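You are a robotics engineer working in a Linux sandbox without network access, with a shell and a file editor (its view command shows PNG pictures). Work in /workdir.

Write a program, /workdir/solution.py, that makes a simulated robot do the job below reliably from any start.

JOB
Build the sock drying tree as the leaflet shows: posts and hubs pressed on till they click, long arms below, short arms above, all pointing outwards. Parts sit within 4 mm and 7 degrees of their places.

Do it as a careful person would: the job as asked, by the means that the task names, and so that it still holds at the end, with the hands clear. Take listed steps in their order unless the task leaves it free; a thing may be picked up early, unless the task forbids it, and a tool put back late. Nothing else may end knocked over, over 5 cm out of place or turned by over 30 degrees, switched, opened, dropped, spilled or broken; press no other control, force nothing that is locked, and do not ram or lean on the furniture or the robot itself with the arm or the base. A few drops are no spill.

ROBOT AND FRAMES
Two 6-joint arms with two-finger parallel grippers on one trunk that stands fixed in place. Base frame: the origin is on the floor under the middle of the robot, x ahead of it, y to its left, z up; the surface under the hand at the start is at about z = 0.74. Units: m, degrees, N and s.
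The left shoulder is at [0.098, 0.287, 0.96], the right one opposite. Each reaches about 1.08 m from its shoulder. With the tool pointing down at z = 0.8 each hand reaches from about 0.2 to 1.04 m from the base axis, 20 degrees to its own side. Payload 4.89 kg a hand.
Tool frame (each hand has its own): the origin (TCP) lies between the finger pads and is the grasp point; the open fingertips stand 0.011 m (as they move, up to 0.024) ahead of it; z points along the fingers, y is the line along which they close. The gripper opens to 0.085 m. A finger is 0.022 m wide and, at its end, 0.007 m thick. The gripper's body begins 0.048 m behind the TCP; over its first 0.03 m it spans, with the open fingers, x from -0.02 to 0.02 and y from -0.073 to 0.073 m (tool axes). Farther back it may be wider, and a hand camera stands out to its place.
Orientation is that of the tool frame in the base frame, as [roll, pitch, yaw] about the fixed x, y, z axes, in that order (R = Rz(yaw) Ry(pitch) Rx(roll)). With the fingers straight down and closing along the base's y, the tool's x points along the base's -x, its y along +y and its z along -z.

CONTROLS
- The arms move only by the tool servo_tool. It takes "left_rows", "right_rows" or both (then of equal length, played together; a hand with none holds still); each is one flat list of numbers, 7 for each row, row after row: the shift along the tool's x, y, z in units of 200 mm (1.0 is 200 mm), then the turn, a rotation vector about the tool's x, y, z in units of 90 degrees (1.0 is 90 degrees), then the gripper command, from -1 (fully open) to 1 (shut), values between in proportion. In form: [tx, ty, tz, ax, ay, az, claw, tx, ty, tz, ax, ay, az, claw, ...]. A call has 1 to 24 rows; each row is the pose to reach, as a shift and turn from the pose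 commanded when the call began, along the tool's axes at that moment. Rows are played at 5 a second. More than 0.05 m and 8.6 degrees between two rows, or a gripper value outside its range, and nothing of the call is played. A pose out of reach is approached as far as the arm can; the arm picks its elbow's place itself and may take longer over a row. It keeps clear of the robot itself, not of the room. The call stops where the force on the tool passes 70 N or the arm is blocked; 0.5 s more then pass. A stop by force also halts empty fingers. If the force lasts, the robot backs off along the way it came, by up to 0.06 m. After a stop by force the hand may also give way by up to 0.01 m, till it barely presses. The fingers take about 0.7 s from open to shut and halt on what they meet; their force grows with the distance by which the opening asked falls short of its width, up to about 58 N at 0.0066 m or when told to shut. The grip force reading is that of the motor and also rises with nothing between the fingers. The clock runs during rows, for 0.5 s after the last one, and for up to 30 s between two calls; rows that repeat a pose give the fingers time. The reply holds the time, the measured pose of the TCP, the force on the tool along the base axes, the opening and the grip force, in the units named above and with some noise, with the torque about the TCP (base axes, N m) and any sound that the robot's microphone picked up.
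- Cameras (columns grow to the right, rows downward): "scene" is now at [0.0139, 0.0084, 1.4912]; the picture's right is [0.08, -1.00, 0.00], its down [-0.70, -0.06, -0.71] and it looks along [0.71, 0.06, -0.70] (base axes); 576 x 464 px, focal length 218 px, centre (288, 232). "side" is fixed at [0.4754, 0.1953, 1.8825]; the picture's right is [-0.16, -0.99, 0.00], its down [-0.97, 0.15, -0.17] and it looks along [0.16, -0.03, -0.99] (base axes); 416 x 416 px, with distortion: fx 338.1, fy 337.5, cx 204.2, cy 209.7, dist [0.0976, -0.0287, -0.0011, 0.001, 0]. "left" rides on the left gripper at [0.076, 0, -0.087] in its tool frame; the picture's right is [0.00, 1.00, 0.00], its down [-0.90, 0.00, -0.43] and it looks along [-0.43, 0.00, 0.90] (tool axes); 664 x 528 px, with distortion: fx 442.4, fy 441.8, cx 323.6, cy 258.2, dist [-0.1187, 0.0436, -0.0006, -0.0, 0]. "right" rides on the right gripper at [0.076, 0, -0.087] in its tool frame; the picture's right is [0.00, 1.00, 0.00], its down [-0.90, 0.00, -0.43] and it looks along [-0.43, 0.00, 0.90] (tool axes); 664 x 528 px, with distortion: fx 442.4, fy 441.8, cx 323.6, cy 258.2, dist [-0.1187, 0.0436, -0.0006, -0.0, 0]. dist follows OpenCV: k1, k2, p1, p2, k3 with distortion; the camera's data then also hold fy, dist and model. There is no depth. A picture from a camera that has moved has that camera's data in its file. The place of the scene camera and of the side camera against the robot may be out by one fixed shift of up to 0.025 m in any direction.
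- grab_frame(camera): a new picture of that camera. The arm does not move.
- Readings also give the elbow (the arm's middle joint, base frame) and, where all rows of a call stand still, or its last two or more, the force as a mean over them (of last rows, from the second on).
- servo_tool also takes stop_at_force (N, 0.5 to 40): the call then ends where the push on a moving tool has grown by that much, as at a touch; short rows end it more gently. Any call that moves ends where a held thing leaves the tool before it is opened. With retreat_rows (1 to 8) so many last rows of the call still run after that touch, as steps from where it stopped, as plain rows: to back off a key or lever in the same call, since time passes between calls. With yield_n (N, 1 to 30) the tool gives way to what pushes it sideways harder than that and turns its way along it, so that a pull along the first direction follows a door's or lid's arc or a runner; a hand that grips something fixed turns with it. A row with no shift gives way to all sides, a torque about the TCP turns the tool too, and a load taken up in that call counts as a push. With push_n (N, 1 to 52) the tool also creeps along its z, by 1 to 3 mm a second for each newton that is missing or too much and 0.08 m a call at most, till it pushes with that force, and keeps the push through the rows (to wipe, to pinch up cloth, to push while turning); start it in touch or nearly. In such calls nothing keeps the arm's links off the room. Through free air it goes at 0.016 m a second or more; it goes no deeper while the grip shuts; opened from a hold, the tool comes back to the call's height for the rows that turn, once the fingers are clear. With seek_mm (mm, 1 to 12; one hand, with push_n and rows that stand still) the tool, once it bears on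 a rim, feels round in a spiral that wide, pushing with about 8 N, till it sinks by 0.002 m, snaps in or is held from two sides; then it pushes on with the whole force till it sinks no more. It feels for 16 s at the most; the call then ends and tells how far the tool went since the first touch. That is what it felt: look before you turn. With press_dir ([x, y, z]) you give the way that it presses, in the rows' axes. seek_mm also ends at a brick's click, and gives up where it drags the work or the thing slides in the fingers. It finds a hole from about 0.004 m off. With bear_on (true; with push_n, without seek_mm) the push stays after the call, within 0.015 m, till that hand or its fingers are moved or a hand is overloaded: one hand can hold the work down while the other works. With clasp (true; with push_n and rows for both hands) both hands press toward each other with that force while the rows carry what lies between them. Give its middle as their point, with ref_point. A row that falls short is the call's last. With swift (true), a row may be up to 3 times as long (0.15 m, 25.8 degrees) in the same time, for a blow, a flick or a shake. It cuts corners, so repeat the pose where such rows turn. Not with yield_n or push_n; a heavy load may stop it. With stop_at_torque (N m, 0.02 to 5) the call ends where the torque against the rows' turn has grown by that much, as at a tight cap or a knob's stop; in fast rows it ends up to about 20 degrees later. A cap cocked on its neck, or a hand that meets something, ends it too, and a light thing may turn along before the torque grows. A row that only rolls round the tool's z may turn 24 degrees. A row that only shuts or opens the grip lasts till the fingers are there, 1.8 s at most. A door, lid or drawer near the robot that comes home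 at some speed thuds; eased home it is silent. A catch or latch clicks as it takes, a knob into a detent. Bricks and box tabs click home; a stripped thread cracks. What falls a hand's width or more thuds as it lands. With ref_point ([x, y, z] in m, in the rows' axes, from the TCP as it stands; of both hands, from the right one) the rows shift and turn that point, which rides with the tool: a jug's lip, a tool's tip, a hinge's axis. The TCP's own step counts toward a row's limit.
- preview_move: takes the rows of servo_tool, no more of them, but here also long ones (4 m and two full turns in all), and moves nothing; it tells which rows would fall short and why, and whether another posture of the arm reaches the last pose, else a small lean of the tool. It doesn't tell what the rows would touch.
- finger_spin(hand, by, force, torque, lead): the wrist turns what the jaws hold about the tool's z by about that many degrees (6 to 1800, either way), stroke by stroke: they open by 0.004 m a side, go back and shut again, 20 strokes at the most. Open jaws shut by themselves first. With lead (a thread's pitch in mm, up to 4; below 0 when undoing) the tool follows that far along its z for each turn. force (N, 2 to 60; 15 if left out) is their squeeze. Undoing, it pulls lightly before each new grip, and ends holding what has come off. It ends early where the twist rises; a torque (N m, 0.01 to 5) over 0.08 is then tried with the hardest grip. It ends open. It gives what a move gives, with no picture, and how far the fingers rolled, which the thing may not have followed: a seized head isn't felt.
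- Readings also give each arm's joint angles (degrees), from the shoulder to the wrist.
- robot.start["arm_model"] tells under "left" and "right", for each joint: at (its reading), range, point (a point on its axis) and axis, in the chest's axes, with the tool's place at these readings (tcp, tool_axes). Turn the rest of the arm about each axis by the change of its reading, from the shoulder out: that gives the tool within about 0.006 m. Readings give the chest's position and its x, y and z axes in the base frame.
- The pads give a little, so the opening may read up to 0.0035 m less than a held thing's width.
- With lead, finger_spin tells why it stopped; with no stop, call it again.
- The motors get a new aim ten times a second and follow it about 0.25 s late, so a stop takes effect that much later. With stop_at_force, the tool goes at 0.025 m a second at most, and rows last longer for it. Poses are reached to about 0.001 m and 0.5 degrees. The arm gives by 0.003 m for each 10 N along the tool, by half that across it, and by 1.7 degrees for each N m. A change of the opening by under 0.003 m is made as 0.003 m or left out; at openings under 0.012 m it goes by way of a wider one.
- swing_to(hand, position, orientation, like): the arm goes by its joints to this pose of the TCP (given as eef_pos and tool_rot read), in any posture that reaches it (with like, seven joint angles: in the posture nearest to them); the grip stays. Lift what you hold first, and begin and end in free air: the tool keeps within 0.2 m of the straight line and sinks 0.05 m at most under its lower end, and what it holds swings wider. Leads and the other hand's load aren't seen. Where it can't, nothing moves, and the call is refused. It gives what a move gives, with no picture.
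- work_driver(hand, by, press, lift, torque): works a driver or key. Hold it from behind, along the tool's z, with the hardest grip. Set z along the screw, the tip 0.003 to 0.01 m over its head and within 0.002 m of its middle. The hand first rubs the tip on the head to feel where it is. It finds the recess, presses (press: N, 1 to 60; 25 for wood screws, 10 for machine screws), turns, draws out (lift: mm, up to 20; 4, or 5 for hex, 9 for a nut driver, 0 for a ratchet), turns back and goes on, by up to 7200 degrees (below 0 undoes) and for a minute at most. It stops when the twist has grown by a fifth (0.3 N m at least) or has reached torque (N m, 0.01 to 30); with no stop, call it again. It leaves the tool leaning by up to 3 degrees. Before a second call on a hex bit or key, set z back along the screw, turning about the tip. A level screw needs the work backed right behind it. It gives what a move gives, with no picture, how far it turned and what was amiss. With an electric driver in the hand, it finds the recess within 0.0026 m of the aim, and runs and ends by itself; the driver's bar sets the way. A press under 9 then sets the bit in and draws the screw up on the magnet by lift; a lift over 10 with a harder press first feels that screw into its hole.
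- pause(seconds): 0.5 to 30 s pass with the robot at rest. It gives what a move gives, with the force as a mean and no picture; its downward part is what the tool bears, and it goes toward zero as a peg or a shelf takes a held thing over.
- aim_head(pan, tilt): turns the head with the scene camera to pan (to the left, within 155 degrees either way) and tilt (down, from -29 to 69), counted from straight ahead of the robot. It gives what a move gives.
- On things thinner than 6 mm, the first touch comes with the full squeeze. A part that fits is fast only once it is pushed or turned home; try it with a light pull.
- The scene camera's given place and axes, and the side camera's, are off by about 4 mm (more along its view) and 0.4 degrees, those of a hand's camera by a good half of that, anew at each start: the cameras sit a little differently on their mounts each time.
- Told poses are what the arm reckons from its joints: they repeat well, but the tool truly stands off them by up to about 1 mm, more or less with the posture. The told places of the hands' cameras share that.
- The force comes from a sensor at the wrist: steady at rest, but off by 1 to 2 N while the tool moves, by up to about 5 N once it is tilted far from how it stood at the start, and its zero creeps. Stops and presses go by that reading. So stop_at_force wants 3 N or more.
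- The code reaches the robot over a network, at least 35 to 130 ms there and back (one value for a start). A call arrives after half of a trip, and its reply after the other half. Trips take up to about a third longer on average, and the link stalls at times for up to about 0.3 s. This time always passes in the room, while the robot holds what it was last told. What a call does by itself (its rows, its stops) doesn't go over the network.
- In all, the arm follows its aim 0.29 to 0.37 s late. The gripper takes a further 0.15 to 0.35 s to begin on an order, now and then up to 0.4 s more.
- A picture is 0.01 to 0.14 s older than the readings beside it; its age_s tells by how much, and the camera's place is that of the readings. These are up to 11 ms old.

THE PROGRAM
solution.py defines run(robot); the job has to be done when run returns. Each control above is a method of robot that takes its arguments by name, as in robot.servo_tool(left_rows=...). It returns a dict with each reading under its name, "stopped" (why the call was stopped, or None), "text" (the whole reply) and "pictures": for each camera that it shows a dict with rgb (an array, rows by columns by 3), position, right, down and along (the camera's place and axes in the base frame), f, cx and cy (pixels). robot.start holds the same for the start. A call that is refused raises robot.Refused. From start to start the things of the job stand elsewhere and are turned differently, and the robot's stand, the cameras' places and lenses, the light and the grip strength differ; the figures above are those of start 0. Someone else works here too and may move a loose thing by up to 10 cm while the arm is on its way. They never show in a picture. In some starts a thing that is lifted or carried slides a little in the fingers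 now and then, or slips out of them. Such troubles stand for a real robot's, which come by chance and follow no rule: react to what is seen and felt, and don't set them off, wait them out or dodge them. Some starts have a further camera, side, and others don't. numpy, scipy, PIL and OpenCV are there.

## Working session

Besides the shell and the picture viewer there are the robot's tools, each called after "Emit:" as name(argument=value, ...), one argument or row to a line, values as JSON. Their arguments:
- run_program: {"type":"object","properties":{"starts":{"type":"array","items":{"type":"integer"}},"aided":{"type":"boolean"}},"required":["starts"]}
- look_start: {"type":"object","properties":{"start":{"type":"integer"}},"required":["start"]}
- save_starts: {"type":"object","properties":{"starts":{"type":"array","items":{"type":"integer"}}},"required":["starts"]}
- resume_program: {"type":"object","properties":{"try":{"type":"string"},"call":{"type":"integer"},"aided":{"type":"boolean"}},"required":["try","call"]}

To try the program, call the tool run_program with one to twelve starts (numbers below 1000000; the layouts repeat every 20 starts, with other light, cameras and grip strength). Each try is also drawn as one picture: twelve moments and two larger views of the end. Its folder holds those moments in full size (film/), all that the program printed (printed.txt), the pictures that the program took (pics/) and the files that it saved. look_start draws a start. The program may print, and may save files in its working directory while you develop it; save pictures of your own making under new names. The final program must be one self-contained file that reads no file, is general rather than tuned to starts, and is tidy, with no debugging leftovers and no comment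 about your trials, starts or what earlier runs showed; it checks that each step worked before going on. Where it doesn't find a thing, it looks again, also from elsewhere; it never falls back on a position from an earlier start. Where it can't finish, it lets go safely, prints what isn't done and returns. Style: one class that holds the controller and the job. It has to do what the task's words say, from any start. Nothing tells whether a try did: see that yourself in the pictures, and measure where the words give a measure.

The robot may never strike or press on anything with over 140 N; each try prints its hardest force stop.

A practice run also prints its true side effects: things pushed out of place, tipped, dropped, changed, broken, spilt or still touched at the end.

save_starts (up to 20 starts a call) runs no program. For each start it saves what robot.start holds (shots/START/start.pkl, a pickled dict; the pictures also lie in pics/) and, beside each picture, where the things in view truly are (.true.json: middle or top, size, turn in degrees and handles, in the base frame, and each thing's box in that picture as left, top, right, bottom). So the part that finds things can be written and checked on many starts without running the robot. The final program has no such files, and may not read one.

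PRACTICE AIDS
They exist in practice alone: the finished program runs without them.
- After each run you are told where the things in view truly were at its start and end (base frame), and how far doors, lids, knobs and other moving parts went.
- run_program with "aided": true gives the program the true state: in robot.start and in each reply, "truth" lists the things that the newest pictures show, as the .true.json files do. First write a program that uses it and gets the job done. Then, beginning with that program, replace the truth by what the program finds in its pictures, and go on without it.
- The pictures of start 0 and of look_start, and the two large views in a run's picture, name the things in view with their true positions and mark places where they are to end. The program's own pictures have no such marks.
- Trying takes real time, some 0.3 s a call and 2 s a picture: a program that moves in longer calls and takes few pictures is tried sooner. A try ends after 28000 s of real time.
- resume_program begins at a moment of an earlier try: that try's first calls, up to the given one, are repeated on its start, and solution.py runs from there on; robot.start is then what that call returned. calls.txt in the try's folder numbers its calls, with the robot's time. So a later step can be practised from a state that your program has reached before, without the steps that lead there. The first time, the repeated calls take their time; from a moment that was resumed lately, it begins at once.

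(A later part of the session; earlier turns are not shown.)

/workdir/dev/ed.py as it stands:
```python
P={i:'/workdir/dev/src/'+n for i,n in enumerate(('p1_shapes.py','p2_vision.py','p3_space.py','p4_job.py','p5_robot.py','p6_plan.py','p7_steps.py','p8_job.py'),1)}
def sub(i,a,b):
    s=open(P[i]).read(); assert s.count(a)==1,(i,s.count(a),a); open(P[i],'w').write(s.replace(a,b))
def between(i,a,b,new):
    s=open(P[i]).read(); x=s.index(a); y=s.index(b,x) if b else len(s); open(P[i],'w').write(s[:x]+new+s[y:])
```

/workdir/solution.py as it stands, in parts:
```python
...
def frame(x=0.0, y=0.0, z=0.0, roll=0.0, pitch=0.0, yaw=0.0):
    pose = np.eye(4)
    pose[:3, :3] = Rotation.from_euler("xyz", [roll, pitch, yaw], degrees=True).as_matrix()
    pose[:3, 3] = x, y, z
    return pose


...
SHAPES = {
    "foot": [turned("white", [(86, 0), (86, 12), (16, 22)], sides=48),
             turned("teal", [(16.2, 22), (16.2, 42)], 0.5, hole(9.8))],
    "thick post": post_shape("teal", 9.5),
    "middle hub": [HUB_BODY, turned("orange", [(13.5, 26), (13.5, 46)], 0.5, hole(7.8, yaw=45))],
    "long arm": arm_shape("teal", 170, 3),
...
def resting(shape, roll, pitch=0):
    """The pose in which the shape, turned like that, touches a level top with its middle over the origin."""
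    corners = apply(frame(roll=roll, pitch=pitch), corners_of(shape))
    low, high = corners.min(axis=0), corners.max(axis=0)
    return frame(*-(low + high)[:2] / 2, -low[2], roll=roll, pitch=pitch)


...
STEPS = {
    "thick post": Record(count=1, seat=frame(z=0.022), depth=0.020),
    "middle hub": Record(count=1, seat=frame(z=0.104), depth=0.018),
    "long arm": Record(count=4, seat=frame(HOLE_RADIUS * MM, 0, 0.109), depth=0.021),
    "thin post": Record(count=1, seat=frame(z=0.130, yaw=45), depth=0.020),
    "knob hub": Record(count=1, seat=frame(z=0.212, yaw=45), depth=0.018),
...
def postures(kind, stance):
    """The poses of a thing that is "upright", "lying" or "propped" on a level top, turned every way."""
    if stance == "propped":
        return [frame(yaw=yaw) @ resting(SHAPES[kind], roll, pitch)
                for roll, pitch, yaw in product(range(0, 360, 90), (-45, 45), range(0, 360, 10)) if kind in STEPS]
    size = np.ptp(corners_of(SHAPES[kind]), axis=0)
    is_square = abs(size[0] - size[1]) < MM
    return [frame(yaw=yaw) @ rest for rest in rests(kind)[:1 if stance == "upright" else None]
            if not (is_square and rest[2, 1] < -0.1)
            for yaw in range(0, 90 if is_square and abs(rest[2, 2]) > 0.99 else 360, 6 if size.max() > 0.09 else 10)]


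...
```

```bash
cd /workdir/dev; cp -r src src_bak5; python - <<'EOF'
from ed import *
sub(4,'''    """The poses of a thing that is "upright", "lying" or "propped" on a level top, turned every way."""
    if stance == "propped":
        return [frame(yaw=yaw) @ resting(SHAPES[kind], roll, pitch)
                for roll, pitch, yaw in product(range(0, 360, 90), (-45, 45), range(0, 360, 10)) if kind in STEPS]
''','''    """The poses of a thing that is "upright", "lying" or "propped" on a level top, turned every way."""
    if stance == "propped":
        pitches = (-45, 45) if kind.endswith(("arm", "post")) else ()
        return [frame(yaw=yaw) @ resting(SHAPES[kind], roll, pitch)
                for roll, pitch, yaw in product(range(0, 360, 90), pitches, range(0, 360, 10))]
''')
EOF
cd /workdir; cat dev/build.sh; dev/build.sh; wc solution.py; python -m pyflakes solution.py 2>&1 | head; grep -n "_log\|dbg\|truth\|open(\|pickle" solution.py; cat dev/src/p3*.py; sed -n 286,306p <(cat dev/src/p4*.py dev/src/p5*.py)
```

```text
#!/bin/bash
# build.sh [extra dev files]
cd /workdir; cat dev/src/p[1-9]*.py "$@" > solution.py; python -m py_compile solution.py
 1837 11424 96251 solution.py
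python3.13: No module named pyflakes


# ---------------------------------------------------------------------------------------------
# Reach and clearance
# ---------------------------------------------------------------------------------------------

SIDES = {"left": 1, "right": -1}
ARM_BASES = {hand: np.array([0.06, 0.42 * side, 0.96]) for hand, side in SIDES.items()}
HOMES = {hand: frame(0.42, 0.5 * side, 1.12) @ DOWN for hand, side in SIDES.items()}
UPPER_ARM, FOREARM = 0.425, 0.392
TALLEST = 0.27
LEAST_LEVER = 0.02             # a held part tends to swing if its middle lies this far beside the pads
MAP_CELL, MAP_CORNER, MAP_SIZE = 0.01, np.array([0.2, -0.95, TABLE]), (110, 190)


def arm_posture(hand, tools):
    """For each tool pose: balls that cover wrist and forearm, and the room left to the joints' limits."""
    side, base = SIDES[hand], ARM_BASES[hand]
    wrist = tools[:, :3, 3] - 0.242 * tools[:, :3, 2]
    x, y, _ = (wrist - base).T
    heading = np.arctan2(y, x) + side * np.arcsin(0.134 / np.maximum(np.hypot(x, y), 0.14))
    across = np.stack([-np.sin(heading), np.cos(heading), np.zeros(len(tools))], 1)
    link = unit(np.cross(tools[:, :3, 2], across))
    bend = wrist - 0.1 * link
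    forearm_end = bend + side * 0.134 * across
    span = np.linalg.norm(forearm_end - base, axis=1, keepdims=True)
    outwards = (forearm_end - base) / span
    share = np.minimum((span ** 2 + UPPER_ARM ** 2 - FOREARM ** 2) / (2 * span), UPPER_ARM)
    elbow = base + share * outwards + np.sqrt(UPPER_ARM ** 2 - share ** 2) * np.cross(outwards, across)
    centres = [wrist, bend, (bend + forearm_end) / 2, forearm_end]
    centres += [forearm_end + k * (elbow - forearm_end) for k in (0.2, 0.4, 0.6, 0.8)]
    balls = np.dstack([np.stack(centres, 1), np.tile([0.06] * 4 + [0.05] * 4, (len(tools), 1))])
    roll = np.arccos(np.clip((tools[:, :3, 1] * np.cross(link, tools[:, :3, 2])).sum(1), -1, 1))
    lean = np.abs((tools[:, :3, 2] * across).sum(1))
    return balls, np.min([0.808 - span[:, 0], span[:, 0] - 0.22, (np.radians(172) - roll) / 10, (0.9 - lean) / 5], 0)


def hand_balls(opening):
    """Balls (x, y, z, radius) that cover the gripper and its camera, in the tool frame."""
    gap, tip = opening / 2 / MM, fingertip(opening) / MM
    finger = [(x, gap + 3.5, tip - 4.5, 4.5) for x in (-7, 0, 7)]
    finger += [(x, gap + 7, tip - z, 8) for x in (-4, 4) for z in (17, 30)]
    finger += [(0, gap + 16, tip - 47, 18), (0, 42 + gap / 4, -65, 22), (0, 20, -70, 23)]
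    trunk = [(0, 0, z, 40) for z in (-105, -145, -185)] + [(-35, 0, -106, 26), (52, 0, -108, 20), (85, 0, -100, 22)]
    return MM * np.array([(x, side * y, z, r) for x, y, z, r in finger for side in (-1, 1)] + trunk)


@lru_cache(maxsize=None)
def part_balls(kind):
    points = np.concatenate([body.edges[:, 0] for body in SHAPES[kind]])
    _, chosen = np.unique((points / (16 * MM if kind == "foot" else 8 * MM)).round(), axis=0, return_index=True)
    return np.column_stack([points[chosen], np.full(len(chosen), 2 * MM)])


def as_balls(points):
    """The points as balls of no size."""
    return np.concatenate([points, np.zeros_like(points[..., :1])], axis=-1)


def carried(balls, poses):
    """The balls at each of the poses."""
    result = np.tile(balls, (len(poses), 1, 1))
    result[..., :3] = balls[:, :3] @ poses[:, :3, :3].transpose(0, 2, 1) + poses[:, None, :3, 3]
    return result


def swing_balls(kind, grip):
    """Balls in the tool frame that cover a held part after its weight has turned it half down or right down."""
    lever = middle_of(SHAPES[kind], grip)[0]
    pitches = -np.sign(lever) * np.array([45, 90]) if abs(lever) > LEAST_LEVER else [0]
    return np.vstack(carried(part_balls(kind)[::3], np.array([swung(grip, pitch) for pitch in pitches])))


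def gaps(balls, bodies, horizon=0.04):
    """The distance from each ball to the nearest body, up to the horizon."""
    result = np.full(balls.shape[:-1], horizon)
    if not bodies:
        return result
    points, radii = balls[..., :3].reshape(-1, 3), balls[..., 3].ravel()
    poses, halves = np.array([body.pose for body in bodies]), np.array([body.half for body in bodies])
    middles = np.einsum("bij,bj->bi", poses[:, :3, :3], [body.middle for body in bodies]) + poses[:, :3, 3]
    ball, body = np.nonzero(cdist(points, middles) - np.linalg.norm(halves, axis=1) < radii[:, None] + horizon)
    local = np.einsum("nj,nji->ni", points[ball] - middles[body], poses[body, :3, :3])
    is_round, roofs = np.array([body.is_round for body in bodies])[body], np.array([body.roof for body in bodies])[body]
    local[is_round, :2] = np.linalg.norm(local[is_round, :2], axis=1, keepdims=True) * [1, 0]
    beyond = np.abs(local) - halves[body]
    depth = np.linalg.norm(np.maximum(beyond, 0), axis=1) + np.minimum(beyond.max(axis=1), 0)
    depth = np.maximum(depth, (local[:, ::2] * roofs[:, :2]).sum(axis=1) + roofs[:, 2])
    np.minimum.at(result.reshape(-1), ball, depth - radii[ball])
    return result


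def map_points():
    return np.dstack([*np.indices(MAP_SIZE), np.zeros(MAP_SIZE)]) * MAP_CELL + MAP_CORNER


def map_value(grid, points):
    """Looks the points up in a flat or a spatial map."""
    cells = (np.asarray(points)[..., :grid.ndim] - MAP_CORNER[:grid.ndim]) / MAP_CELL
    return ndimage.map_coordinates(grid, np.moveaxis(cells, -1, 0), order=int(grid.dtype != bool), mode="nearest")


def closed(region, radius):
    """The region with its holes filled, and its inlets up to twice that radius wide."""
    wider = ndimage.distance_transform_edt(~region) * MAP_CELL <= radius
    return ndimage.binary_fill_holes(region | (ndimage.distance_transform_edt(wider) * MAP_CELL > radius))


def free_space(table):
    """A spatial map of the distance to what may stand where no table top was seen.

    Behind the table that may be a wall, and beside it it may rise steeply.  On the table it is
    taken to stand as the leaflet does, leaning back and with upright sides.
    """
    heights = np.full(MAP_SIZE, TALLEST)
    if table.any():
        outline = np.zeros(MAP_SIZE, np.uint8)
        fill(outline, np.argwhere(table)[:, ::-1], 1)
        standing = ndimage.binary_opening((outline > 0) & ~table, np.ones((5, 9)))
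        depth = np.arange(MAP_SIZE[0])[:, None]
        front = ndimage.minimum_filter1d(np.where(standing, depth, MAP_SIZE[0]).min(axis=0), 13)
        cells = np.where(standing, depth - front + 1, ndimage.distance_transform_edt(outline == 0))
        heights = np.minimum(2 * MAP_CELL * cells, TALLEST)
        heights[:np.argwhere(table)[:, 0].min()] = 0
        heights[depth < outline.argmax(axis=0)] = 0
        widths = table.sum(axis=1)
        heights[np.flatnonzero(widths > widths.max() / 3)[-1] + 1:] = np.inf
    return (ndimage.distance_transform_edt(np.arange(42) * MAP_CELL >= heights[..., None]) - 0.5) * MAP_CELL


def course_of(hand, tool):
    """Place, lean and roll of the tool, such that straight steps between two courses suit the wrist."""
    axis = np.cross([0, 0, -1], tool[:3, 2])
    lean = unit(axis) * np.arctan2(np.linalg.norm(axis), -tool[2, 2])
    x, y, _ = tool[:3, 3] - 0.242 * tool[:3, 2] - ARM_BASES[hand]
    heading = np.arctan2(y, x) + SIDES[hand] * np.arcsin(0.134 / max(np.hypot(x, y), 0.14))
    roll = np.radians(yaw_of(inverse(twist([0, 0, 0, *lean])) @ tool @ DOWN))
    return np.array([*tool[:3, 3], *lean[:2], heading + (roll - heading + np.pi) % (2 * np.pi) - np.pi])


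def tools_on(courses):
    zeros = np.zeros((len(courses), 1))
    lean = Rotation.from_rotvec(np.hstack([courses[:, 3:5], zeros]))
    roll = Rotation.from_rotvec(np.hstack([zeros, zeros, courses[:, 5:]]))
    tools = np.tile(np.eye(4), (len(courses), 1, 1))
    tools[:, :3, :3], tools[:, :3, 3] = (lean * roll).as_matrix() @ DOWN[:3, :3], courses[:, :3]
    return tools


def row_count(start, end):
    """How many rows at full speed lie between two courses."""
    step = end - start
    return max(np.linalg.norm(step[:3]) / 0.045, np.degrees(np.linalg.norm(step[3:5]) + abs(step[5])) / 8)
        """
        start, end = course_of(hand, self.aims[hand]), course_of(hand, goal)
        bodies, load = self.bodies(), self.loads.get(hand)
        opening = self.widths[hand]
        sweep = swing_balls(kind_of(load.name), load.grip) if load else hand_balls(opening)[:1]

        def room_on(courses):
            tools = tools_on(courses)
            to_swing = gaps(carried(sweep, tools), bodies).min(axis=1)
            to_edge = map_value(self.table_edge, carried(sweep, tools).mean(axis=1)) + (load is None)
            return np.column_stack([self.room(hand, tools, opening, bodies, load), to_swing, to_edge])

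        def raised(course, height, pull):
            return np.array([*course[:2] + pull * unit(ARM_BASES[hand][:2] - course[:2]), height, *course[3:]])

        def is_free(courses, wanted):
            path = np.vstack([np.linspace(a, b, 2 + int(4 * row_count(a, b))) for a, b in zip(courses, courses[1:])])
            for course, room in zip((start, end), at_ends):
                away = np.linalg.norm((path - course) * [1, 1, 0, 0.1, 0.1, 0.1], axis=1, keepdims=True)
                wanted = np.minimum(wanted, room - 0.002 + 0.15 * away)
            return all((room_on(path[k::4]) >= wanted[k::4]).all() for k in range(min(4, len(path))))
```

Emit:
run_program(
  starts=[100,101,102,103,104,105,106,107,108,109],
)

```text
start 100: the program ran to its end; ended at 840 s after 388 calls; force stops 0; side effects: none; picture: runs/022_start100/film.png
truly, at the start (base frame, m): round foot middle [0.752, 0.089, 0.761], turned 3.0 degrees; long arm middle [0.707, 0.323, 0.757], turned -2.0 degrees; long arm middle [0.594, 0.128, 0.757], turned -69.0 degrees; long arm middle [0.61, 0.479, 0.757], turned 84.0 degrees; long arm middle [0.818, 0.51, 0.757], turned -44.0 degrees; short arm middle [0.726, -0.175, 0.757], turned -81.0 degrees; short arm middle [0.89, -0.141, 0.757], turned -59.0 degrees; short arm middle [0.634, -0.233, 0.757], turned 109.0 degrees; short arm middle [0.802, -0.418, 0.757], turned -8.0 degrees; thick post middle [0.923, 0.295, 0.79], turned -122.0 degrees; middle hub middle [0.895, -0.005, 0.763], turned -176.0 degrees; thin post middle [0.888, 0.241, 0.79], turned -167.0 degrees; knob hub middle [0.879, -0.3, 0.766], turned -56.0 degrees; post holder middle [0.906, 0.268, 0.752], turned -122.0 degrees; brown carton back wall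 middle [0.651, -0.691, 0.865], turned to 90.0 degrees (shut 90.0, open 0.0); brown carton back top flap middle [0.742, -0.691, 0.865], turned to 0.2 degrees (shut 90.0, open 0.0)
truly, at the end (base frame, m): round foot middle [0.64, 0.099, 0.761], turned 45.0 degrees; long arm middle [0.714, 0.173, 0.865], turned 45.0 degrees; long arm middle [0.714, 0.025, 0.865], turned -45.0 degrees; long arm middle [0.566, 0.026, 0.865], turned -135.0 degrees; long arm middle [0.567, 0.173, 0.865], turned 135.0 degrees; short arm middle [0.561, 0.1, 0.974], turned 180.0 degrees; short arm middle [0.64, 0.02, 0.974], turned -90.0 degrees; short arm middle [0.72, 0.099, 0.974], turned 0.0 degrees; short arm middle [0.64, 0.179, 0.974], turned 90.0 degrees; thick post middle [0.64, 0.099, 0.812], turned 45.0 degrees; middle hub middle [0.64, 0.099, 0.867], turned -135.0 degrees; thin post middle [0.64, 0.099, 0.92], turned 45.0 degrees; knob hub middle [0.64, 0.099, 0.978], turned -45.0 degrees; brown carton back bottom flap middle [0.56, -0.691, 0.865], turned to 0.1 degrees (shut 90.0, open 0.0); brown carton back wall middle [0.651, -0.691, 0.865], turned to 90.0 degrees (shut 90.0, open 0.0); brown carton right bottom flap middle [0.563, -0.83, 0.893], turned to 1.1 degrees (shut 90.0, open 0.0)
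truly, parts that move: brown carton back wall turns from 90 (shut) to 0 (open) degrees: 90 at the start, 90 to 90 on the way, 90 at the end; brown carton back top flap turns from 90 (shut) to 0 (open) degrees: 0.2 at the start, 0.2 to 0.2 on the way, 0.2 at the end; brown carton back bottom flap turns from 90 (shut) to 0 (open) degrees: 0.1 at the start, 0.1 to 0.1 on the way, 0.1 at the end; brown carton left bottom flap turns from 90 (shut) to 0 (open) degrees: 1.2 at the start, 1.2 to 1.2 on the way, 1.2 at the end; brown carton right bottom flap turns from 90 (shut) to 0 (open) degrees: 1.1 at the start, 1.1 to 1.1 on the way, 1.1 at the end
The sock drying tree is built.

start 101: the program ran to its end; ended at 933 s after 403 calls; force stops 0; side effects: none; picture: runs/022_start101/film.png
truly, at the start (base frame, m): round foot middle [0.608, 0.14, 0.761], turned -2.0 degrees; long arm middle [0.564, 0.335, 0.757], turned 0.0 degrees; long arm middle [0.536, 0.277, 0.757], turned 167.0 degrees; long arm middle [0.599, 0.493, 0.757], turned 8.0 degrees; long arm middle [0.6, 0.376, 0.757], turned -4.0 degrees; short arm middle [0.661, -0.023, 0.757], turned 44.0 degrees; short arm middle [0.622, -0.33, 0.757], turned -158.0 degrees; short arm middle [0.501, -0.203, 0.757], turned 134.0 degrees; short arm middle [0.728, -0.198, 0.757], turned -153.0 degrees; thick post middle [0.816, 0.325, 0.79], turned -102.0 degrees; middle hub middle [0.49, -0.077, 0.763], turned 95.0 degrees; thin post middle [0.802, 0.262, 0.79], turned -147.0 degrees; knob hub middle [0.887, -0.304, 0.766], turned -89.0 degrees; post holder middle [0.809, 0.294, 0.752], turned -102.0 degrees
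truly, at the end (base frame, m): round foot middle [0.542, 0.099, 0.761], turned -60.0 degrees; long arm middle [0.491, 0.191, 0.865], turned 119.0 degrees; long arm middle [0.633, 0.15, 0.865], turned 29.0 degrees; long arm middle [0.45, 0.049, 0.865], turned -151.0 degrees; long arm middle [0.592, 0.008, 0.865], turned -61.0 degrees; short arm middle [0.52, 0.023, 0.974], turned -106.0 degrees; short arm middle [0.564, 0.176, 0.974], turned 74.0 degrees; short arm middle [0.618, 0.078, 0.974], turned -16.0 degrees; short arm middle [0.465, 0.121, 0.974], turned 164.0 degrees; thick post middle [0.542, 0.099, 0.812], turned 30.0 degrees; middle hub middle [0.542, 0.099, 0.867], turned 29.0 degrees; thin post middle [0.542, 0.1, 0.92], turned 29.0 degrees; knob hub middle [0.542, 0.1, 0.978], turned -61.0 degrees; brown carton back bottom flap middle [0.46, -0.741, 0.865], turned to 0.1 degrees (shut 90.0, open 0.0); brown carton back wall middle [0.551, -0.741, 0.865], turned to 90.0 degrees (shut 90.0, open 0.0); brown carton back top flap middle [0.642, -0.741, 0.865], turned to 0.2 degrees (shut 90.0, open 0.0)
truly, parts that move: brown carton back bottom flap turns from 90 (shut) to 0 (open) degrees: 0.1 at the start, 0.1 to 0.1 on the way, 0.1 at the end; brown carton back wall turns from 90 (shut) to 0 (open) degrees: 90 at the start, 90 to 90 on the way, 90 at the end; brown carton back top flap turns from 90 (shut) to 0 (open) degrees: 0.2 at the start, 0.2 to 0.2 on the way, 0.2 at the end; brown carton left top flap turns from 90 (shut) to 0 (open) degrees: 0.7 at the start, 0.7 to 0.7 on the way, 0.7 at the end
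Setback: the foot is not where it was.
The sock drying tree is built.

start 102: the program ran to its end; ended at 738 s after 340 calls; force stops 0; side effects: none; picture: runs/022_start102/film.png
truly, at the start (base frame, m): round foot middle [0.726, -0.083, 0.761], turned -104.0 degrees; long arm middle [0.599, 0.454, 0.757], turned 31.0 degrees; long arm middle [0.757, 0.081, 0.757], turned -19.0 degrees; long arm middle [0.49, 0.263, 0.757], turned -23.0 degrees; long arm middle [0.546, 0.138, 0.757], turned 28.0 degrees; short arm middle [0.448, -0.352, 0.757], turned 44.0 degrees; short arm middle [0.472, -0.21, 0.757], turned 123.0 degrees; short arm middle [0.715, -0.272, 0.757], turned 140.0 degrees; short arm middle [0.481, -0.448, 0.757], turned -172.0 degrees; thick post middle [0.729, 0.262, 0.79], turned -111.0 degrees; middle hub middle [0.561, -0.078, 0.763], turned 1.0 degrees; thin post middle [0.706, 0.202, 0.79], turned -156.0 degrees; knob hub middle [0.711, -0.439, 0.766], turned -139.0 degrees; post holder middle [0.717, 0.232, 0.752], turned -111.0 degrees; leaflet middle [0.961, -0.005, 0.873], turned -90.0 degrees
truly, at the end (base frame, m): round foot middle [0.716, -0.076, 0.761], turned -150.0 degrees; long arm middle [0.626, -0.128, 0.865], turned -150.0 degrees; long arm middle [0.807, -0.024, 0.865], turned 30.0 degrees; long arm middle [0.768, -0.166, 0.865], turned -60.0 degrees; long arm middle [0.664, 0.015, 0.865], turned 120.0 degrees; short arm middle [0.737, 0.001, 0.974], turned 75.0 degrees; short arm middle [0.696, -0.153, 0.974], turned -105.0 degrees; short arm middle [0.793, -0.096, 0.974], turned -15.0 degrees; short arm middle [0.639, -0.055, 0.974], turned 165.0 degrees; thick post middle [0.716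, -0.076, 0.812], turned 30.0 degrees; middle hub middle [0.716, -0.076, 0.867], turned -60.0 degrees; thin post middle [0.716, -0.076, 0.92], turned 30.0 degrees; knob hub middle [0.716, -0.076, 0.978], turned -150.0 degrees; brown carton back bottom flap middle [0.41, -0.791, 0.865], turned to 0.1 degrees (shut 90.0, open 0.0); brown carton back wall middle [0.501, -0.791, 0.865], turned to 90.0 degrees (shut 90.0, open 0.0); brown carton back top flap middle [0.592, -0.791, 0.865], turned to 0.2 degrees (shut 90.0, open 0.0)
truly, parts that move: brown carton back bottom flap turns from 90 (shut) to 0 (open) degrees: 0.1 at the start, 0.1 to 0.1 on the way, 0.1 at the end; brown carton back wall turns from 90 (shut) to 0 (open) degrees: 90 at the start, 90 to 90 on the way, 90 at the end; brown carton back top flap turns from 90 (shut) to 0 (open) degrees: 0.2 at the start, 0.2 to 0.2 on the way, 0.2 at the end; brown carton left top flap turns from 90 (shut) to 0 (open) degrees: 0.7 at the start, 0.7 to 0.7 on the way, 0.7 at the end
Setback: the long arm is not where it was.
The sock drying tree is built.

start 103: the program ran to its end; ended at 1289 s after 606 calls; force stops 0; side effects: none; picture: runs/022_start103/film.png
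truly, at the start (base frame, m): round foot middle [0.657, 0.114, 0.761], turned -152.0 degrees; long arm middle [0.468, -0.002, 0.757], turned -78.0 degrees; long arm middle [0.452, 0.213, 0.757], turned -68.0 degrees; long arm middle [0.492, 0.436, 0.757], turned 19.0 degrees; long arm middle [0.575, 0.536, 0.757], turned -157.0 degrees; short arm middle [0.462, -0.195, 0.757], turned -27.0 degrees; short arm middle [0.452, -0.39, 0.757], turned -72.0 degrees; short arm middle [0.704, -0.106, 0.757], turned -16.0 degrees; short arm middle [0.479, -0.131, 0.757], turned 1.0 degrees; thick post middle [0.803, 0.371, 0.79], turned -56.0 degrees; middle hub middle [0.658, -0.202, 0.763], turned 168.0 degrees; thin post middle [0.839, 0.317, 0.79], turned -101.0 degrees; knob hub middle [0.679, -0.359, 0.766], turned -81.0 degrees; post holder middle [0.821, 0.344, 0.752], turned -56.0 degrees
truly, at the end (base frame, m): round foot middle [0.658, 0.114, 0.761], turned -152.0 degrees; long arm middle [0.566, 0.064, 0.865], turned -152.0 degrees; long arm middle [0.609, 0.206, 0.865], turned 118.0 degrees; long arm middle [0.75, 0.163, 0.865], turned 28.0 degrees; long arm middle [0.708, 0.022, 0.865], turned -62.0 degrees; short arm middle [0.222, 0.014, 0.057], turned 37.0 degrees; short arm middle [0.734, 0.091, 0.974], turned -16.0 degrees; short arm middle [0.636, 0.037, 0.973], turned -106.0 degrees; short arm middle [0.582, 0.136, 0.974], turned 164.0 degrees; thick post middle [0.658, 0.114, 0.812], turned 29.0 degrees; middle hub middle [0.658, 0.114, 0.867], turned -152.0 degrees; thin post middle [0.658, 0.114, 0.92], turned 28.0 degrees; knob hub middle [0.658, 0.114, 0.978], turned -61.0 degrees; brown carton back bottom flap middle [0.41, -0.691, 0.865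], turned to 0.1 degrees (shut 90.0, open 0.0); brown carton back wall middle [0.501, -0.691, 0.865], turned to 90.0 degrees (shut 90.0, open 0.0); brown carton back top flap middle [0.592, -0.691, 0.865], turned to 0.2 degrees (shut 90.0, open 0.0)
truly, parts that move: brown carton back bottom flap turns from 90 (shut) to 0 (open) degrees: 0.1 at the start, 0.1 to 0.1 on the way, 0.1 at the end; brown carton back wall turns from 90 (shut) to 0 (open) degrees: 90 at the start, 90 to 90 on the way, 90 at the end; brown carton back top flap turns from 90 (shut) to 0 (open) degrees: 0.2 at the start, 0.2 to 0.2 on the way, 0.2 at the end; brown carton left top flap turns from 90 (shut) to 0 (open) degrees: 0.7 at the start, 0.7 to 0.7 on the way, 0.7 at the end; brown carton left bottom flap turns from 90 (shut) to 0 (open) degrees: 1.2 at the start, 1.2 to 1.2 on the way, 1.2 at the end; brown carton right top flap turns from 90 (shut) to 0 (open) degrees: 0.4 at the start, 0.4 to 0.4 on the way, 0.4 at the end
Setback: the left hand stopped in row 7 (left hand): the held thing left the tool.
Setback: the short arm is not to be seen.
Setback: the short arm is not to be seen.
Setback: the short arm is not to be seen.
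Setback: the short arm is not to be seen.
Setback: the short arm is not to be seen.
Stopped: the short arm is not to be seen.
Not built in: short arm.

start 104: the program ran to its end; ended at 880 s after 402 calls; force stops 0; side effects: none; picture: runs/022_start104/film.png
truly, at the start (base frame, m): round foot middle [0.697, 0.182, 0.761], turned -101.0 degrees; long arm middle [0.579, 0.371, 0.757], turned 9.0 degrees; long arm middle [0.477, 0.308, 0.757], turned 176.0 degrees; long arm middle [0.459, 0.426, 0.757], turned 1.0 degrees; long arm middle [0.547, 0.525, 0.757], turned 147.0 degrees; short arm middle [0.655, 0.017, 0.757], turned -5.0 degrees; short arm middle [0.51, -0.374, 0.757], turned 91.0 degrees; short arm middle [0.489, -0.001, 0.757], turned 86.0 degrees; short arm middle [0.453, -0.297, 0.757], turned 111.0 degrees; thick post middle [0.727, 0.459, 0.79], turned -99.0 degrees; middle hub middle [0.631, -0.146, 0.763], turned -28.0 degrees; thin post middle [0.717, 0.395, 0.79], turned -144.0 degrees; knob hub middle [0.626, -0.25, 0.766], turned 10.0 degrees; post holder middle [0.722, 0.427, 0.752], turned -99.0 degrees; leaflet middle [0.942, 0.029, 0.873], turned -86.0 degrees
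truly, at the end (base frame, m): round foot middle [0.716, 0.15, 0.761], turned -75.0 degrees; long arm middle [0.688, 0.251, 0.865], turned 105.0 degrees; long arm middle [0.816, 0.178, 0.865], turned 16.0 degrees; long arm middle [0.615, 0.123, 0.865], turned -165.0 degrees; long arm middle [0.743, 0.049, 0.865], turned -75.0 degrees; short arm middle [0.646, 0.189, 0.974], turned 150.0 degrees; short arm middle [0.676, 0.081, 0.974], turned -120.0 degrees; short arm middle [0.784, 0.11, 0.974], turned -30.0 degrees; short arm middle [0.755, 0.219, 0.974], turned 60.0 degrees; thick post middle [0.715, 0.15, 0.812], turned 15.0 degrees; middle hub middle [0.715, 0.15, 0.867], turned -75.0 degrees; thin post middle [0.715, 0.15, 0.92], turned 15.0 degrees; knob hub middle [0.715, 0.15, 0.978], turned 15.0 degrees; brown carton back bottom flap middle [0.41, -0.641, 0.865], turned to 0.1 degrees (shut 90.0, open 0.0); brown carton back wall middle [0.501, -0.641, 0.865], turned to 90.0 degrees (shut 90.0, open 0.0); brown carton back top flap middle [0.592, -0.641, 0.865], turned to 0.2 degrees (shut 90.0, open 0.0)
truly, parts that move: brown carton back bottom flap turns from 90 (shut) to 0 (open) degrees: 0.1 at the start, 0.1 to 0.1 on the way, 0.1 at the end; brown carton back wall turns from 90 (shut) to 0 (open) degrees: 90 at the start, 90 to 90 on the way, 90 at the end; brown carton back top flap turns from 90 (shut) to 0 (open) degrees: 0.2 at the start, 0.2 to 0.2 on the way, 0.2 at the end; brown carton left top flap turns from 90 (shut) to 0 (open) degrees: 0.7 at the start, 0.7 to 0.7 on the way, 0.7 at the end; brown carton left bottom flap turns from 90 (shut) to 0 (open) degrees: 1.2 at the start, 1.2 to 1.2 on the way, 1.2 at the end
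Setback: the long arm is not where it was.
The sock drying tree is built.

start 105: the program ran to its end; ended at 966 s after 454 calls; force stops 0; side effects: none; picture: runs/022_start105/film.png
truly, at the start (base frame, m): round foot middle [0.754, 0.056, 0.761], turned -80.0 degrees; long arm middle [0.93, 0.075, 0.757], turned -75.0 degrees; long arm middle [0.766, 0.23, 0.757], turned -5.0 degrees; long arm middle [0.689, 0.341, 0.757], turned 6.0 degrees; long arm middle [0.674, 0.437, 0.757], turned 166.0 degrees; short arm middle [0.877, -0.105, 0.757], turned -14.0 degrees; short arm middle [0.604, 0.11, 0.757], turned 96.0 degrees; short arm middle [0.673, -0.087, 0.757], turned -176.0 degrees; short arm middle [0.757, -0.249, 0.757], turned -116.0 degrees; thick post middle [0.918, 0.347, 0.79], turned -83.0 degrees; middle hub middle [0.584, -0.24, 0.763], turned 0.0 degrees; thin post middle [0.925, 0.284, 0.79], turned -128.0 degrees; knob hub middle [0.819, -0.438, 0.766], turned 62.0 degrees; post holder middle [0.922, 0.316, 0.752], turned -83.0 degrees
truly, at the end (base frame, m): round foot middle [0.668, 0.0, 0.761], turned -60.0 degrees; long arm middle [0.72, -0.091, 0.865], turned -60.0 degrees; long arm middle [0.578, -0.052, 0.865], turned -150.0 degrees; long arm middle [0.617, 0.09, 0.865], turned 120.0 degrees; long arm middle [0.759, 0.051, 0.865], turned 30.0 degrees; short arm middle [0.689, 0.076, 0.974], turned 75.0 degrees; short arm middle [0.648, -0.077, 0.974], turned -105.0 degrees; short arm middle [0.592, 0.02, 0.974], turned 165.0 degrees; short arm middle [0.745, -0.021, 0.974], turned -15.0 degrees; thick post middle [0.668, 0.0, 0.812], turned -60.0 degrees; middle hub middle [0.668, 0.0, 0.867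], turned 30.0 degrees; thin post middle [0.668, 0.0, 0.92], turned 29.0 degrees; knob hub middle [0.668, 0.0, 0.978], turned 120.0 degrees; brown carton back bottom flap middle [0.56, -0.691, 0.865], turned to 0.1 degrees (shut 90.0, open 0.0); brown carton back wall middle [0.651, -0.691, 0.865], turned to 90.0 degrees (shut 90.0, open 0.0); brown carton right bottom flap middle [0.563, -0.83, 0.893], turned to 1.1 degrees (shut 90.0, open 0.0)
truly, parts that move: brown carton back bottom flap turns from 90 (shut) to 0 (open) degrees: 0.1 at the start, 0.1 to 0.1 on the way, 0.1 at the end; brown carton back wall turns from 90 (shut) to 0 (open) degrees: 90 at the start, 90 to 90 on the way, 90 at the end; brown carton right bottom flap turns from 90 (shut) to 0 (open) degrees: 1.1 at the start, 1.1 to 1.1 on the way, 1.1 at the end; brown carton back top flap turns from 90 (shut) to 0 (open) degrees: 0.2 at the start, 0.2 to 0.2 on the way, 0.2 at the end; brown carton left bottom flap turns from 90 (shut) to 0 (open) degrees: 1.2 at the start, 1.2 to 1.2 on the way, 1.2 at the end
Setback: the left hand stopped in row 11 (left hand): the held thing left the tool.
Setback: the short arm has slid far in the fingers.
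The sock drying tree is built.

start 106: the program ran to its end; ended at 985 s after 439 calls; force stops 0; side effects: none; picture: runs/022_start106/film.png
truly, at the start (base frame, m): round foot middle [0.781, -0.164, 0.761], turned -85.0 degrees; long arm middle [0.643, 0.082, 0.757], turned 62.0 degrees; long arm middle [0.667, 0.236, 0.757], turned 179.0 degrees; long arm middle [0.801, 0.076, 0.757], turned -31.0 degrees; long arm middle [0.625, 0.4, 0.757], turned 37.0 degrees; short arm middle [0.609, -0.093, 0.757], turned 171.0 degrees; short arm middle [0.706, -0.433, 0.757], turned 71.0 degrees; short arm middle [0.643, -0.559, 0.757], turned -23.0 degrees; short arm middle [0.929, -0.548, 0.757], turned 8.0 degrees; thick post middle [0.845, 0.294, 0.79], turned -83.0 degrees; middle hub middle [0.81, -0.486, 0.763], turned 30.0 degrees; thin post middle [0.853, 0.231, 0.79], turned -128.0 degrees; knob hub middle [0.61, -0.292, 0.766], turned 104.0 degrees; post holder middle [0.849, 0.263, 0.752], turned -83.0 degrees
truly, at the end (base frame, m): round foot middle [0.615, -0.15, 0.761], turned -45.0 degrees; long arm middle [0.69, -0.077, 0.865], turned 44.0 degrees; long arm middle [0.542, -0.075, 0.865], turned 134.0 degrees; long arm middle [0.541, -0.223, 0.865], turned -136.0 degrees; long arm middle [0.689, -0.224, 0.865], turned -46.0 degrees; short arm middle [0.616, -0.07, 0.974], turned 90.0 degrees; short arm middle [0.695, -0.15, 0.974], turned 0.0 degrees; short arm middle [0.536, -0.149, 0.974], turned 180.0 degrees; short arm middle [0.615, -0.229, 0.974], turned -90.0 degrees; thick post middle [0.615, -0.15, 0.812], turned 45.0 degrees; middle hub middle [0.615, -0.15, 0.867], turned 44.0 degrees; thin post middle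 [0.615, -0.15, 0.92], turned 45.0 degrees; knob hub middle [0.615, -0.15, 0.978], turned 135.0 degrees; brown carton back bottom flap middle [0.56, -0.841, 0.865], turned to 0.1 degrees (shut 90.0, open 0.0)
truly, parts that move: brown carton back bottom flap turns from 90 (shut) to 0 (open) degrees: 0.1 at the start, 0.1 to 0.1 on the way, 0.1 at the end; brown carton back top flap turns from 90 (shut) to 0 (open) degrees: 0.2 at the start, 0.2 to 0.2 on the way, 0.2 at the end; brown carton back wall turns from 90 (shut) to 0 (open) degrees: 90 at the start, 90 to 90 on the way, 90 at the end; brown carton left bottom flap turns from 90 (shut) to 0 (open) degrees: 1.2 at the start, 1.2 to 1.2 on the way, 1.2 at the end; brown carton left wall turns from 90 (shut) to 0 (open) degrees: 90 at the start, 90 to 90 on the way, 90 at the end
Setback: a long arm has left its seat.
Not built in: long arm.

start 107: the program ran to its end; ended at 943 s after 421 calls; force stops 0; side effects: none; picture: runs/022_start107/film.png
truly, at the start (base frame, m): round foot middle [0.673, 0.132, 0.761], turned 74.0 degrees; long arm middle [0.539, 0.278, 0.757], turned -8.0 degrees; long arm middle [0.545, 0.331, 0.757], turned 2.0 degrees; long arm middle [0.571, 0.378, 0.757], turned -4.0 degrees; long arm middle [0.637, 0.53, 0.757], turned -178.0 degrees; short arm middle [0.735, -0.055, 0.757], turned 161.0 degrees; short arm middle [0.829, -0.208, 0.757], turned -46.0 degrees; short arm middle [0.549, -0.178, 0.757], turned 56.0 degrees; short arm middle [0.541, -0.418, 0.757], turned 4.0 degrees; thick post middle [0.708, 0.377, 0.79], turned -79.0 degrees; middle hub middle [0.563, -0.045, 0.763], turned -81.0 degrees; thin post middle [0.72, 0.314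, 0.79], turned -124.0 degrees; knob hub middle [0.717, -0.345, 0.766], turned 4.0 degrees; post holder middle [0.714, 0.345, 0.752], turned -79.0 degrees; leaflet middle [0.957, 0.168, 0.873], turned -103.0 degrees
truly, at the end (base frame, m): round foot middle [0.567, 0.099, 0.761], turned 60.0 degrees; long arm middle [0.619, 0.189, 0.865], turned 60.0 degrees; long arm middle [0.476, 0.152, 0.865], turned 150.0 degrees; long arm middle [0.514, 0.009, 0.865], turned -120.0 degrees; long arm middle [0.657, 0.047, 0.865], turned -30.0 degrees; short arm middle [0.49, 0.079, 0.974], turned -165.0 degrees; short arm middle [0.644, 0.12, 0.974], turned 15.0 degrees; short arm middle [0.546, 0.176, 0.974], turned 105.0 degrees; short arm middle [0.587, 0.023, 0.974], turned -75.0 degrees; thick post middle [0.567, 0.099, 0.812], turned 60.0 degrees; middle hub middle [0.567, 0.099, 0.867], turned -30.0 degrees; thin post middle [0.567, 0.099, 0.92], turned 60.0 degrees; knob hub middle [0.567, 0.099, 0.978], turned 60.0 degrees; brown carton back bottom flap middle [0.46, -0.691, 0.865], turned to 0.1 degrees (shut 90.0, open 0.0); brown carton back wall middle [0.551, -0.691, 0.865], turned to 90.0 degrees (shut 90.0, open 0.0); brown carton back top flap middle [0.642, -0.691, 0.865], turned to 0.2 degrees (shut 90.0, open 0.0)
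truly, parts that move: brown carton back bottom flap turns from 90 (shut) to 0 (open) degrees: 0.1 at the start, 0.1 to 0.1 on the way, 0.1 at the end; brown carton back wall turns from 90 (shut) to 0 (open) degrees: 90 at the start, 90 to 90 on the way, 90 at the end; brown carton back top flap turns from 90 (shut) to 0 (open) degrees: 0.2 at the start, 0.2 to 0.2 on the way, 0.2 at the end; brown carton left bottom flap turns from 90 (shut) to 0 (open) degrees: 1.2 at the start, 1.2 to 1.2 on the way, 1.2 at the end
Setback: the short arm has slid far in the fingers.
Setback: the right hand stopped in row 21 (right hand): the held thing left the tool.
Setback: the short arm is not where it was.
The sock drying tree is built.

start 108: the program ran to its end; ended at 845 s after 394 calls; force stops 0; side effects: none; picture: runs/022_start108/film.png
truly, at the start (base frame, m): round foot middle [0.803, 0.013, 0.761], turned -57.0 degrees; long arm middle [0.742, 0.179, 0.757], turned 14.0 degrees; long arm middle [0.683, 0.258, 0.757], turned 0.0 degrees; long arm middle [0.678, 0.326, 0.757], turned -5.0 degrees; long arm middle [0.692, 0.46, 0.757], turned -151.0 degrees; short arm middle [0.616, -0.247, 0.757], turned -112.0 degrees; short arm middle [0.668, -0.393, 0.757], turned 1.0 degrees; short arm middle [0.701, -0.505, 0.757], turned 87.0 degrees; short arm middle [0.899, -0.548, 0.757], turned -82.0 degrees; thick post middle [0.924, 0.242, 0.79], turned -106.0 degrees; middle hub middle [0.751, -0.324, 0.763], turned -1.0 degrees; thin post middle [0.906, 0.18, 0.79], turned -151.0 degrees; knob hub middle [0.811, -0.195, 0.766], turned -92.0 degrees; post holder middle [0.915, 0.211, 0.752], turned -106.0 degrees
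truly, at the end (base frame, m): round foot middle [0.641, -0.001, 0.761], turned -60.0 degrees; long arm middle [0.588, 0.089, 0.865], turned 121.0 degrees; long arm middle [0.695, -0.091, 0.865], turned -59.0 degrees; long arm middle [0.731, 0.052, 0.865], turned 31.0 degrees; long arm middle [0.551, -0.055, 0.865], turned -149.0 degrees; short arm middle [0.66, 0.076, 0.974], turned 76.0 degrees; short arm middle [0.564, 0.018, 0.974], turned 166.0 degrees; short arm middle [0.622, -0.078, 0.974], turned -104.0 degrees; short arm middle [0.718, -0.021, 0.974], turned -14.0 degrees; thick post middle [0.641, -0.001, 0.812], turned 30.0 degrees; middle hub middle [0.641, -0.001, 0.867], turned 31.0 degrees; thin post middle [0.641, -0.001, 0.92], turned 31.0 degrees; knob hub middle [0.641, -0.001, 0.978], turned -59.0 degrees; brown carton back bottom flap middle [0.56, -0.791, 0.865], turned to 0.1 degrees (shut 90.0, open 0.0)
truly, parts that move: brown carton back bottom flap turns from 90 (shut) to 0 (open) degrees: 0.1 at the start, 0.1 to 0.1 on the way, 0.1 at the end; brown carton back wall turns from 90 (shut) to 0 (open) degrees: 90 at the start, 90 to 90 on the way, 90 at the end; brown carton left top flap turns from 90 (shut) to 0 (open) degrees: 0.7 at the start, 0.7 to 0.7 on the way, 0.7 at the end; brown carton back top flap turns from 90 (shut) to 0 (open) degrees: 0.2 at the start, 0.2 to 0.2 on the way, 0.2 at the end; brown carton left bottom flap turns from 90 (shut) to 0 (open) degrees: 1.2 at the start, 1.2 to 1.2 on the way, 1.2 at the end; brown carton left wall turns from 90 (shut) to 0 (open) degrees: 90 at the start, 90 to 90 on the way, 90 at the end
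Setback: the left hand stopped in row 5 (left hand): the held thing left the tool.
The sock drying tree is built.

start 109: the program ran to its end; ended at 830 s after 362 calls; force stops 0; side effects: none; picture: runs/022_start109/film.png
truly, at the start (base frame, m): round foot middle [0.623, -0.092, 0.761], turned 81.0 degrees; long arm middle [0.596, 0.059, 0.757], turned 176.0 degrees; long arm middle [0.476, -0.02, 0.757], turned 85.0 degrees; long arm middle [0.666, 0.34, 0.757], turned 25.0 degrees; long arm middle [0.448, 0.245, 0.757], turned -66.0 degrees; short arm middle [0.476, -0.49, 0.757], turned -17.0 degrees; short arm middle [0.693, -0.585, 0.757], turned -80.0 degrees; short arm middle [0.491, -0.255, 0.757], turned -15.0 degrees; short arm middle [0.585, -0.373, 0.757], turned -117.0 degrees; thick post middle [0.669, 0.185, 0.79], turned -64.0 degrees; middle hub middle [0.701, -0.311, 0.763], turned 126.0 degrees; thin post middle [0.696, 0.127, 0.79], turned -109.0 degrees; knob hub middle [0.876, -0.287, 0.766], turned -42.0 degrees; post holder middle [0.683, 0.156, 0.752], turned -64.0 degrees; leaflet middle [0.902, 0.022, 0.873], turned -91.0 degrees
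truly, at the end (base frame, m): round foot middle [0.665, -0.099, 0.761], turned 45.0 degrees; long arm middle [0.74, -0.026, 0.865], turned 45.0 degrees; long arm middle [0.739, -0.174, 0.865], turned -45.0 degrees; long arm middle [0.592, -0.025, 0.865], turned 135.0 degrees; long arm middle [0.591, -0.173, 0.865], turned -135.0 degrees; short arm middle [0.665, -0.179, 0.974], turned -91.0 degrees; short arm middle [0.586, -0.098, 0.974], turned 179.0 degrees; short arm middle [0.745, -0.1, 0.974], turned -1.0 degrees; short arm middle [0.667, -0.02, 0.974], turned 89.0 degrees; thick post middle [0.665, -0.099, 0.812], turned 45.0 degrees; middle hub middle [0.665, -0.099, 0.867], turned 135.0 degrees; thin post middle [0.665, -0.099, 0.92], turned 45.0 degrees; knob hub middle [0.665, -0.099, 0.978], turned 44.0 degrees; brown carton back bottom flap middle [0.41, -0.841, 0.865], turned to 0.1 degrees (shut 90.0, open 0.0); brown carton back wall middle [0.501, -0.841, 0.865], turned to 90.0 degrees (shut 90.0, open 0.0)
truly, parts that move: brown carton back top flap turns from 90 (shut) to 0 (open) degrees: 0.2 at the start, 0.2 to 0.2 on the way, 0.2 at the end; brown carton left top flap turns from 90 (shut) to 0 (open) degrees: 0.7 at the start, 0.7 to 0.7 on the way, 0.7 at the end; brown carton left wall turns from 90 (shut) to 0 (open) degrees: 90 at the start, 90 to 90 on the way, 90 at the end; brown carton back bottom flap turns from 90 (shut) to 0 (open) degrees: 0.1 at the start, 0.1 to 0.1 on the way, 0.1 at the end; brown carton back wall turns from 90 (shut) to 0 (open) degrees: 90 at the start, 90 to 90 on the way, 90 at the end
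The sock drying tree is built.
```

```bash
cd /workdir; cp solution.py dev/final_v1.py; ls runs/022_start103 runs/022_start106; ls runs/022_start106/pics | tail -15; tail -30 runs/022_start106/calls.txt | cut -c1-200
```

```text
runs/022_start103:
calls.txt
film
film.png
pics
printed.txt
solution.py

runs/022_start106:
calls.txt
film
film.png
pics
printed.txt
solution.py
459_right.png
461_right.json
461_right.png
464_right.json
464_right.png
470_right.json
470_right.png
472_right.json
472_right.png
479_right.json
479_right.png
482_left.json
482_left.png
485_right.json
485_right.png
410 923.4 s servo_tool
411 923.4 s grab_frame
412 926.1 s servo_tool
413 926.2 s grab_frame
414 933.1 s servo_tool
415 933.2 s grab_frame
416 934.9 s servo_tool
417 935.0 s grab_frame
418 936.5 s servo_tool
419 938.9 s servo_tool
420 940.6 s servo_tool
421 942.2 s servo_tool
422 943.6 s servo_tool
423 943.7 s grab_frame
424 946.1 s servo_tool
425 946.4 s grab_frame
426 948.4 s servo_tool
427 952.2 s servo_tool
428 954.3 s servo_tool
429 956.5 s servo_tool
430 958.1 s servo_tool
431 959.2 s servo_tool
432 959.3 s grab_frame
433 964.3 s servo_tool
434 969.9 s servo_tool
435 970.0 s grab_frame
436 975.6 s servo_tool
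437 979.6 s servo_tool
438 979.7 s grab_frame
439 985.1 s servo_tool
```

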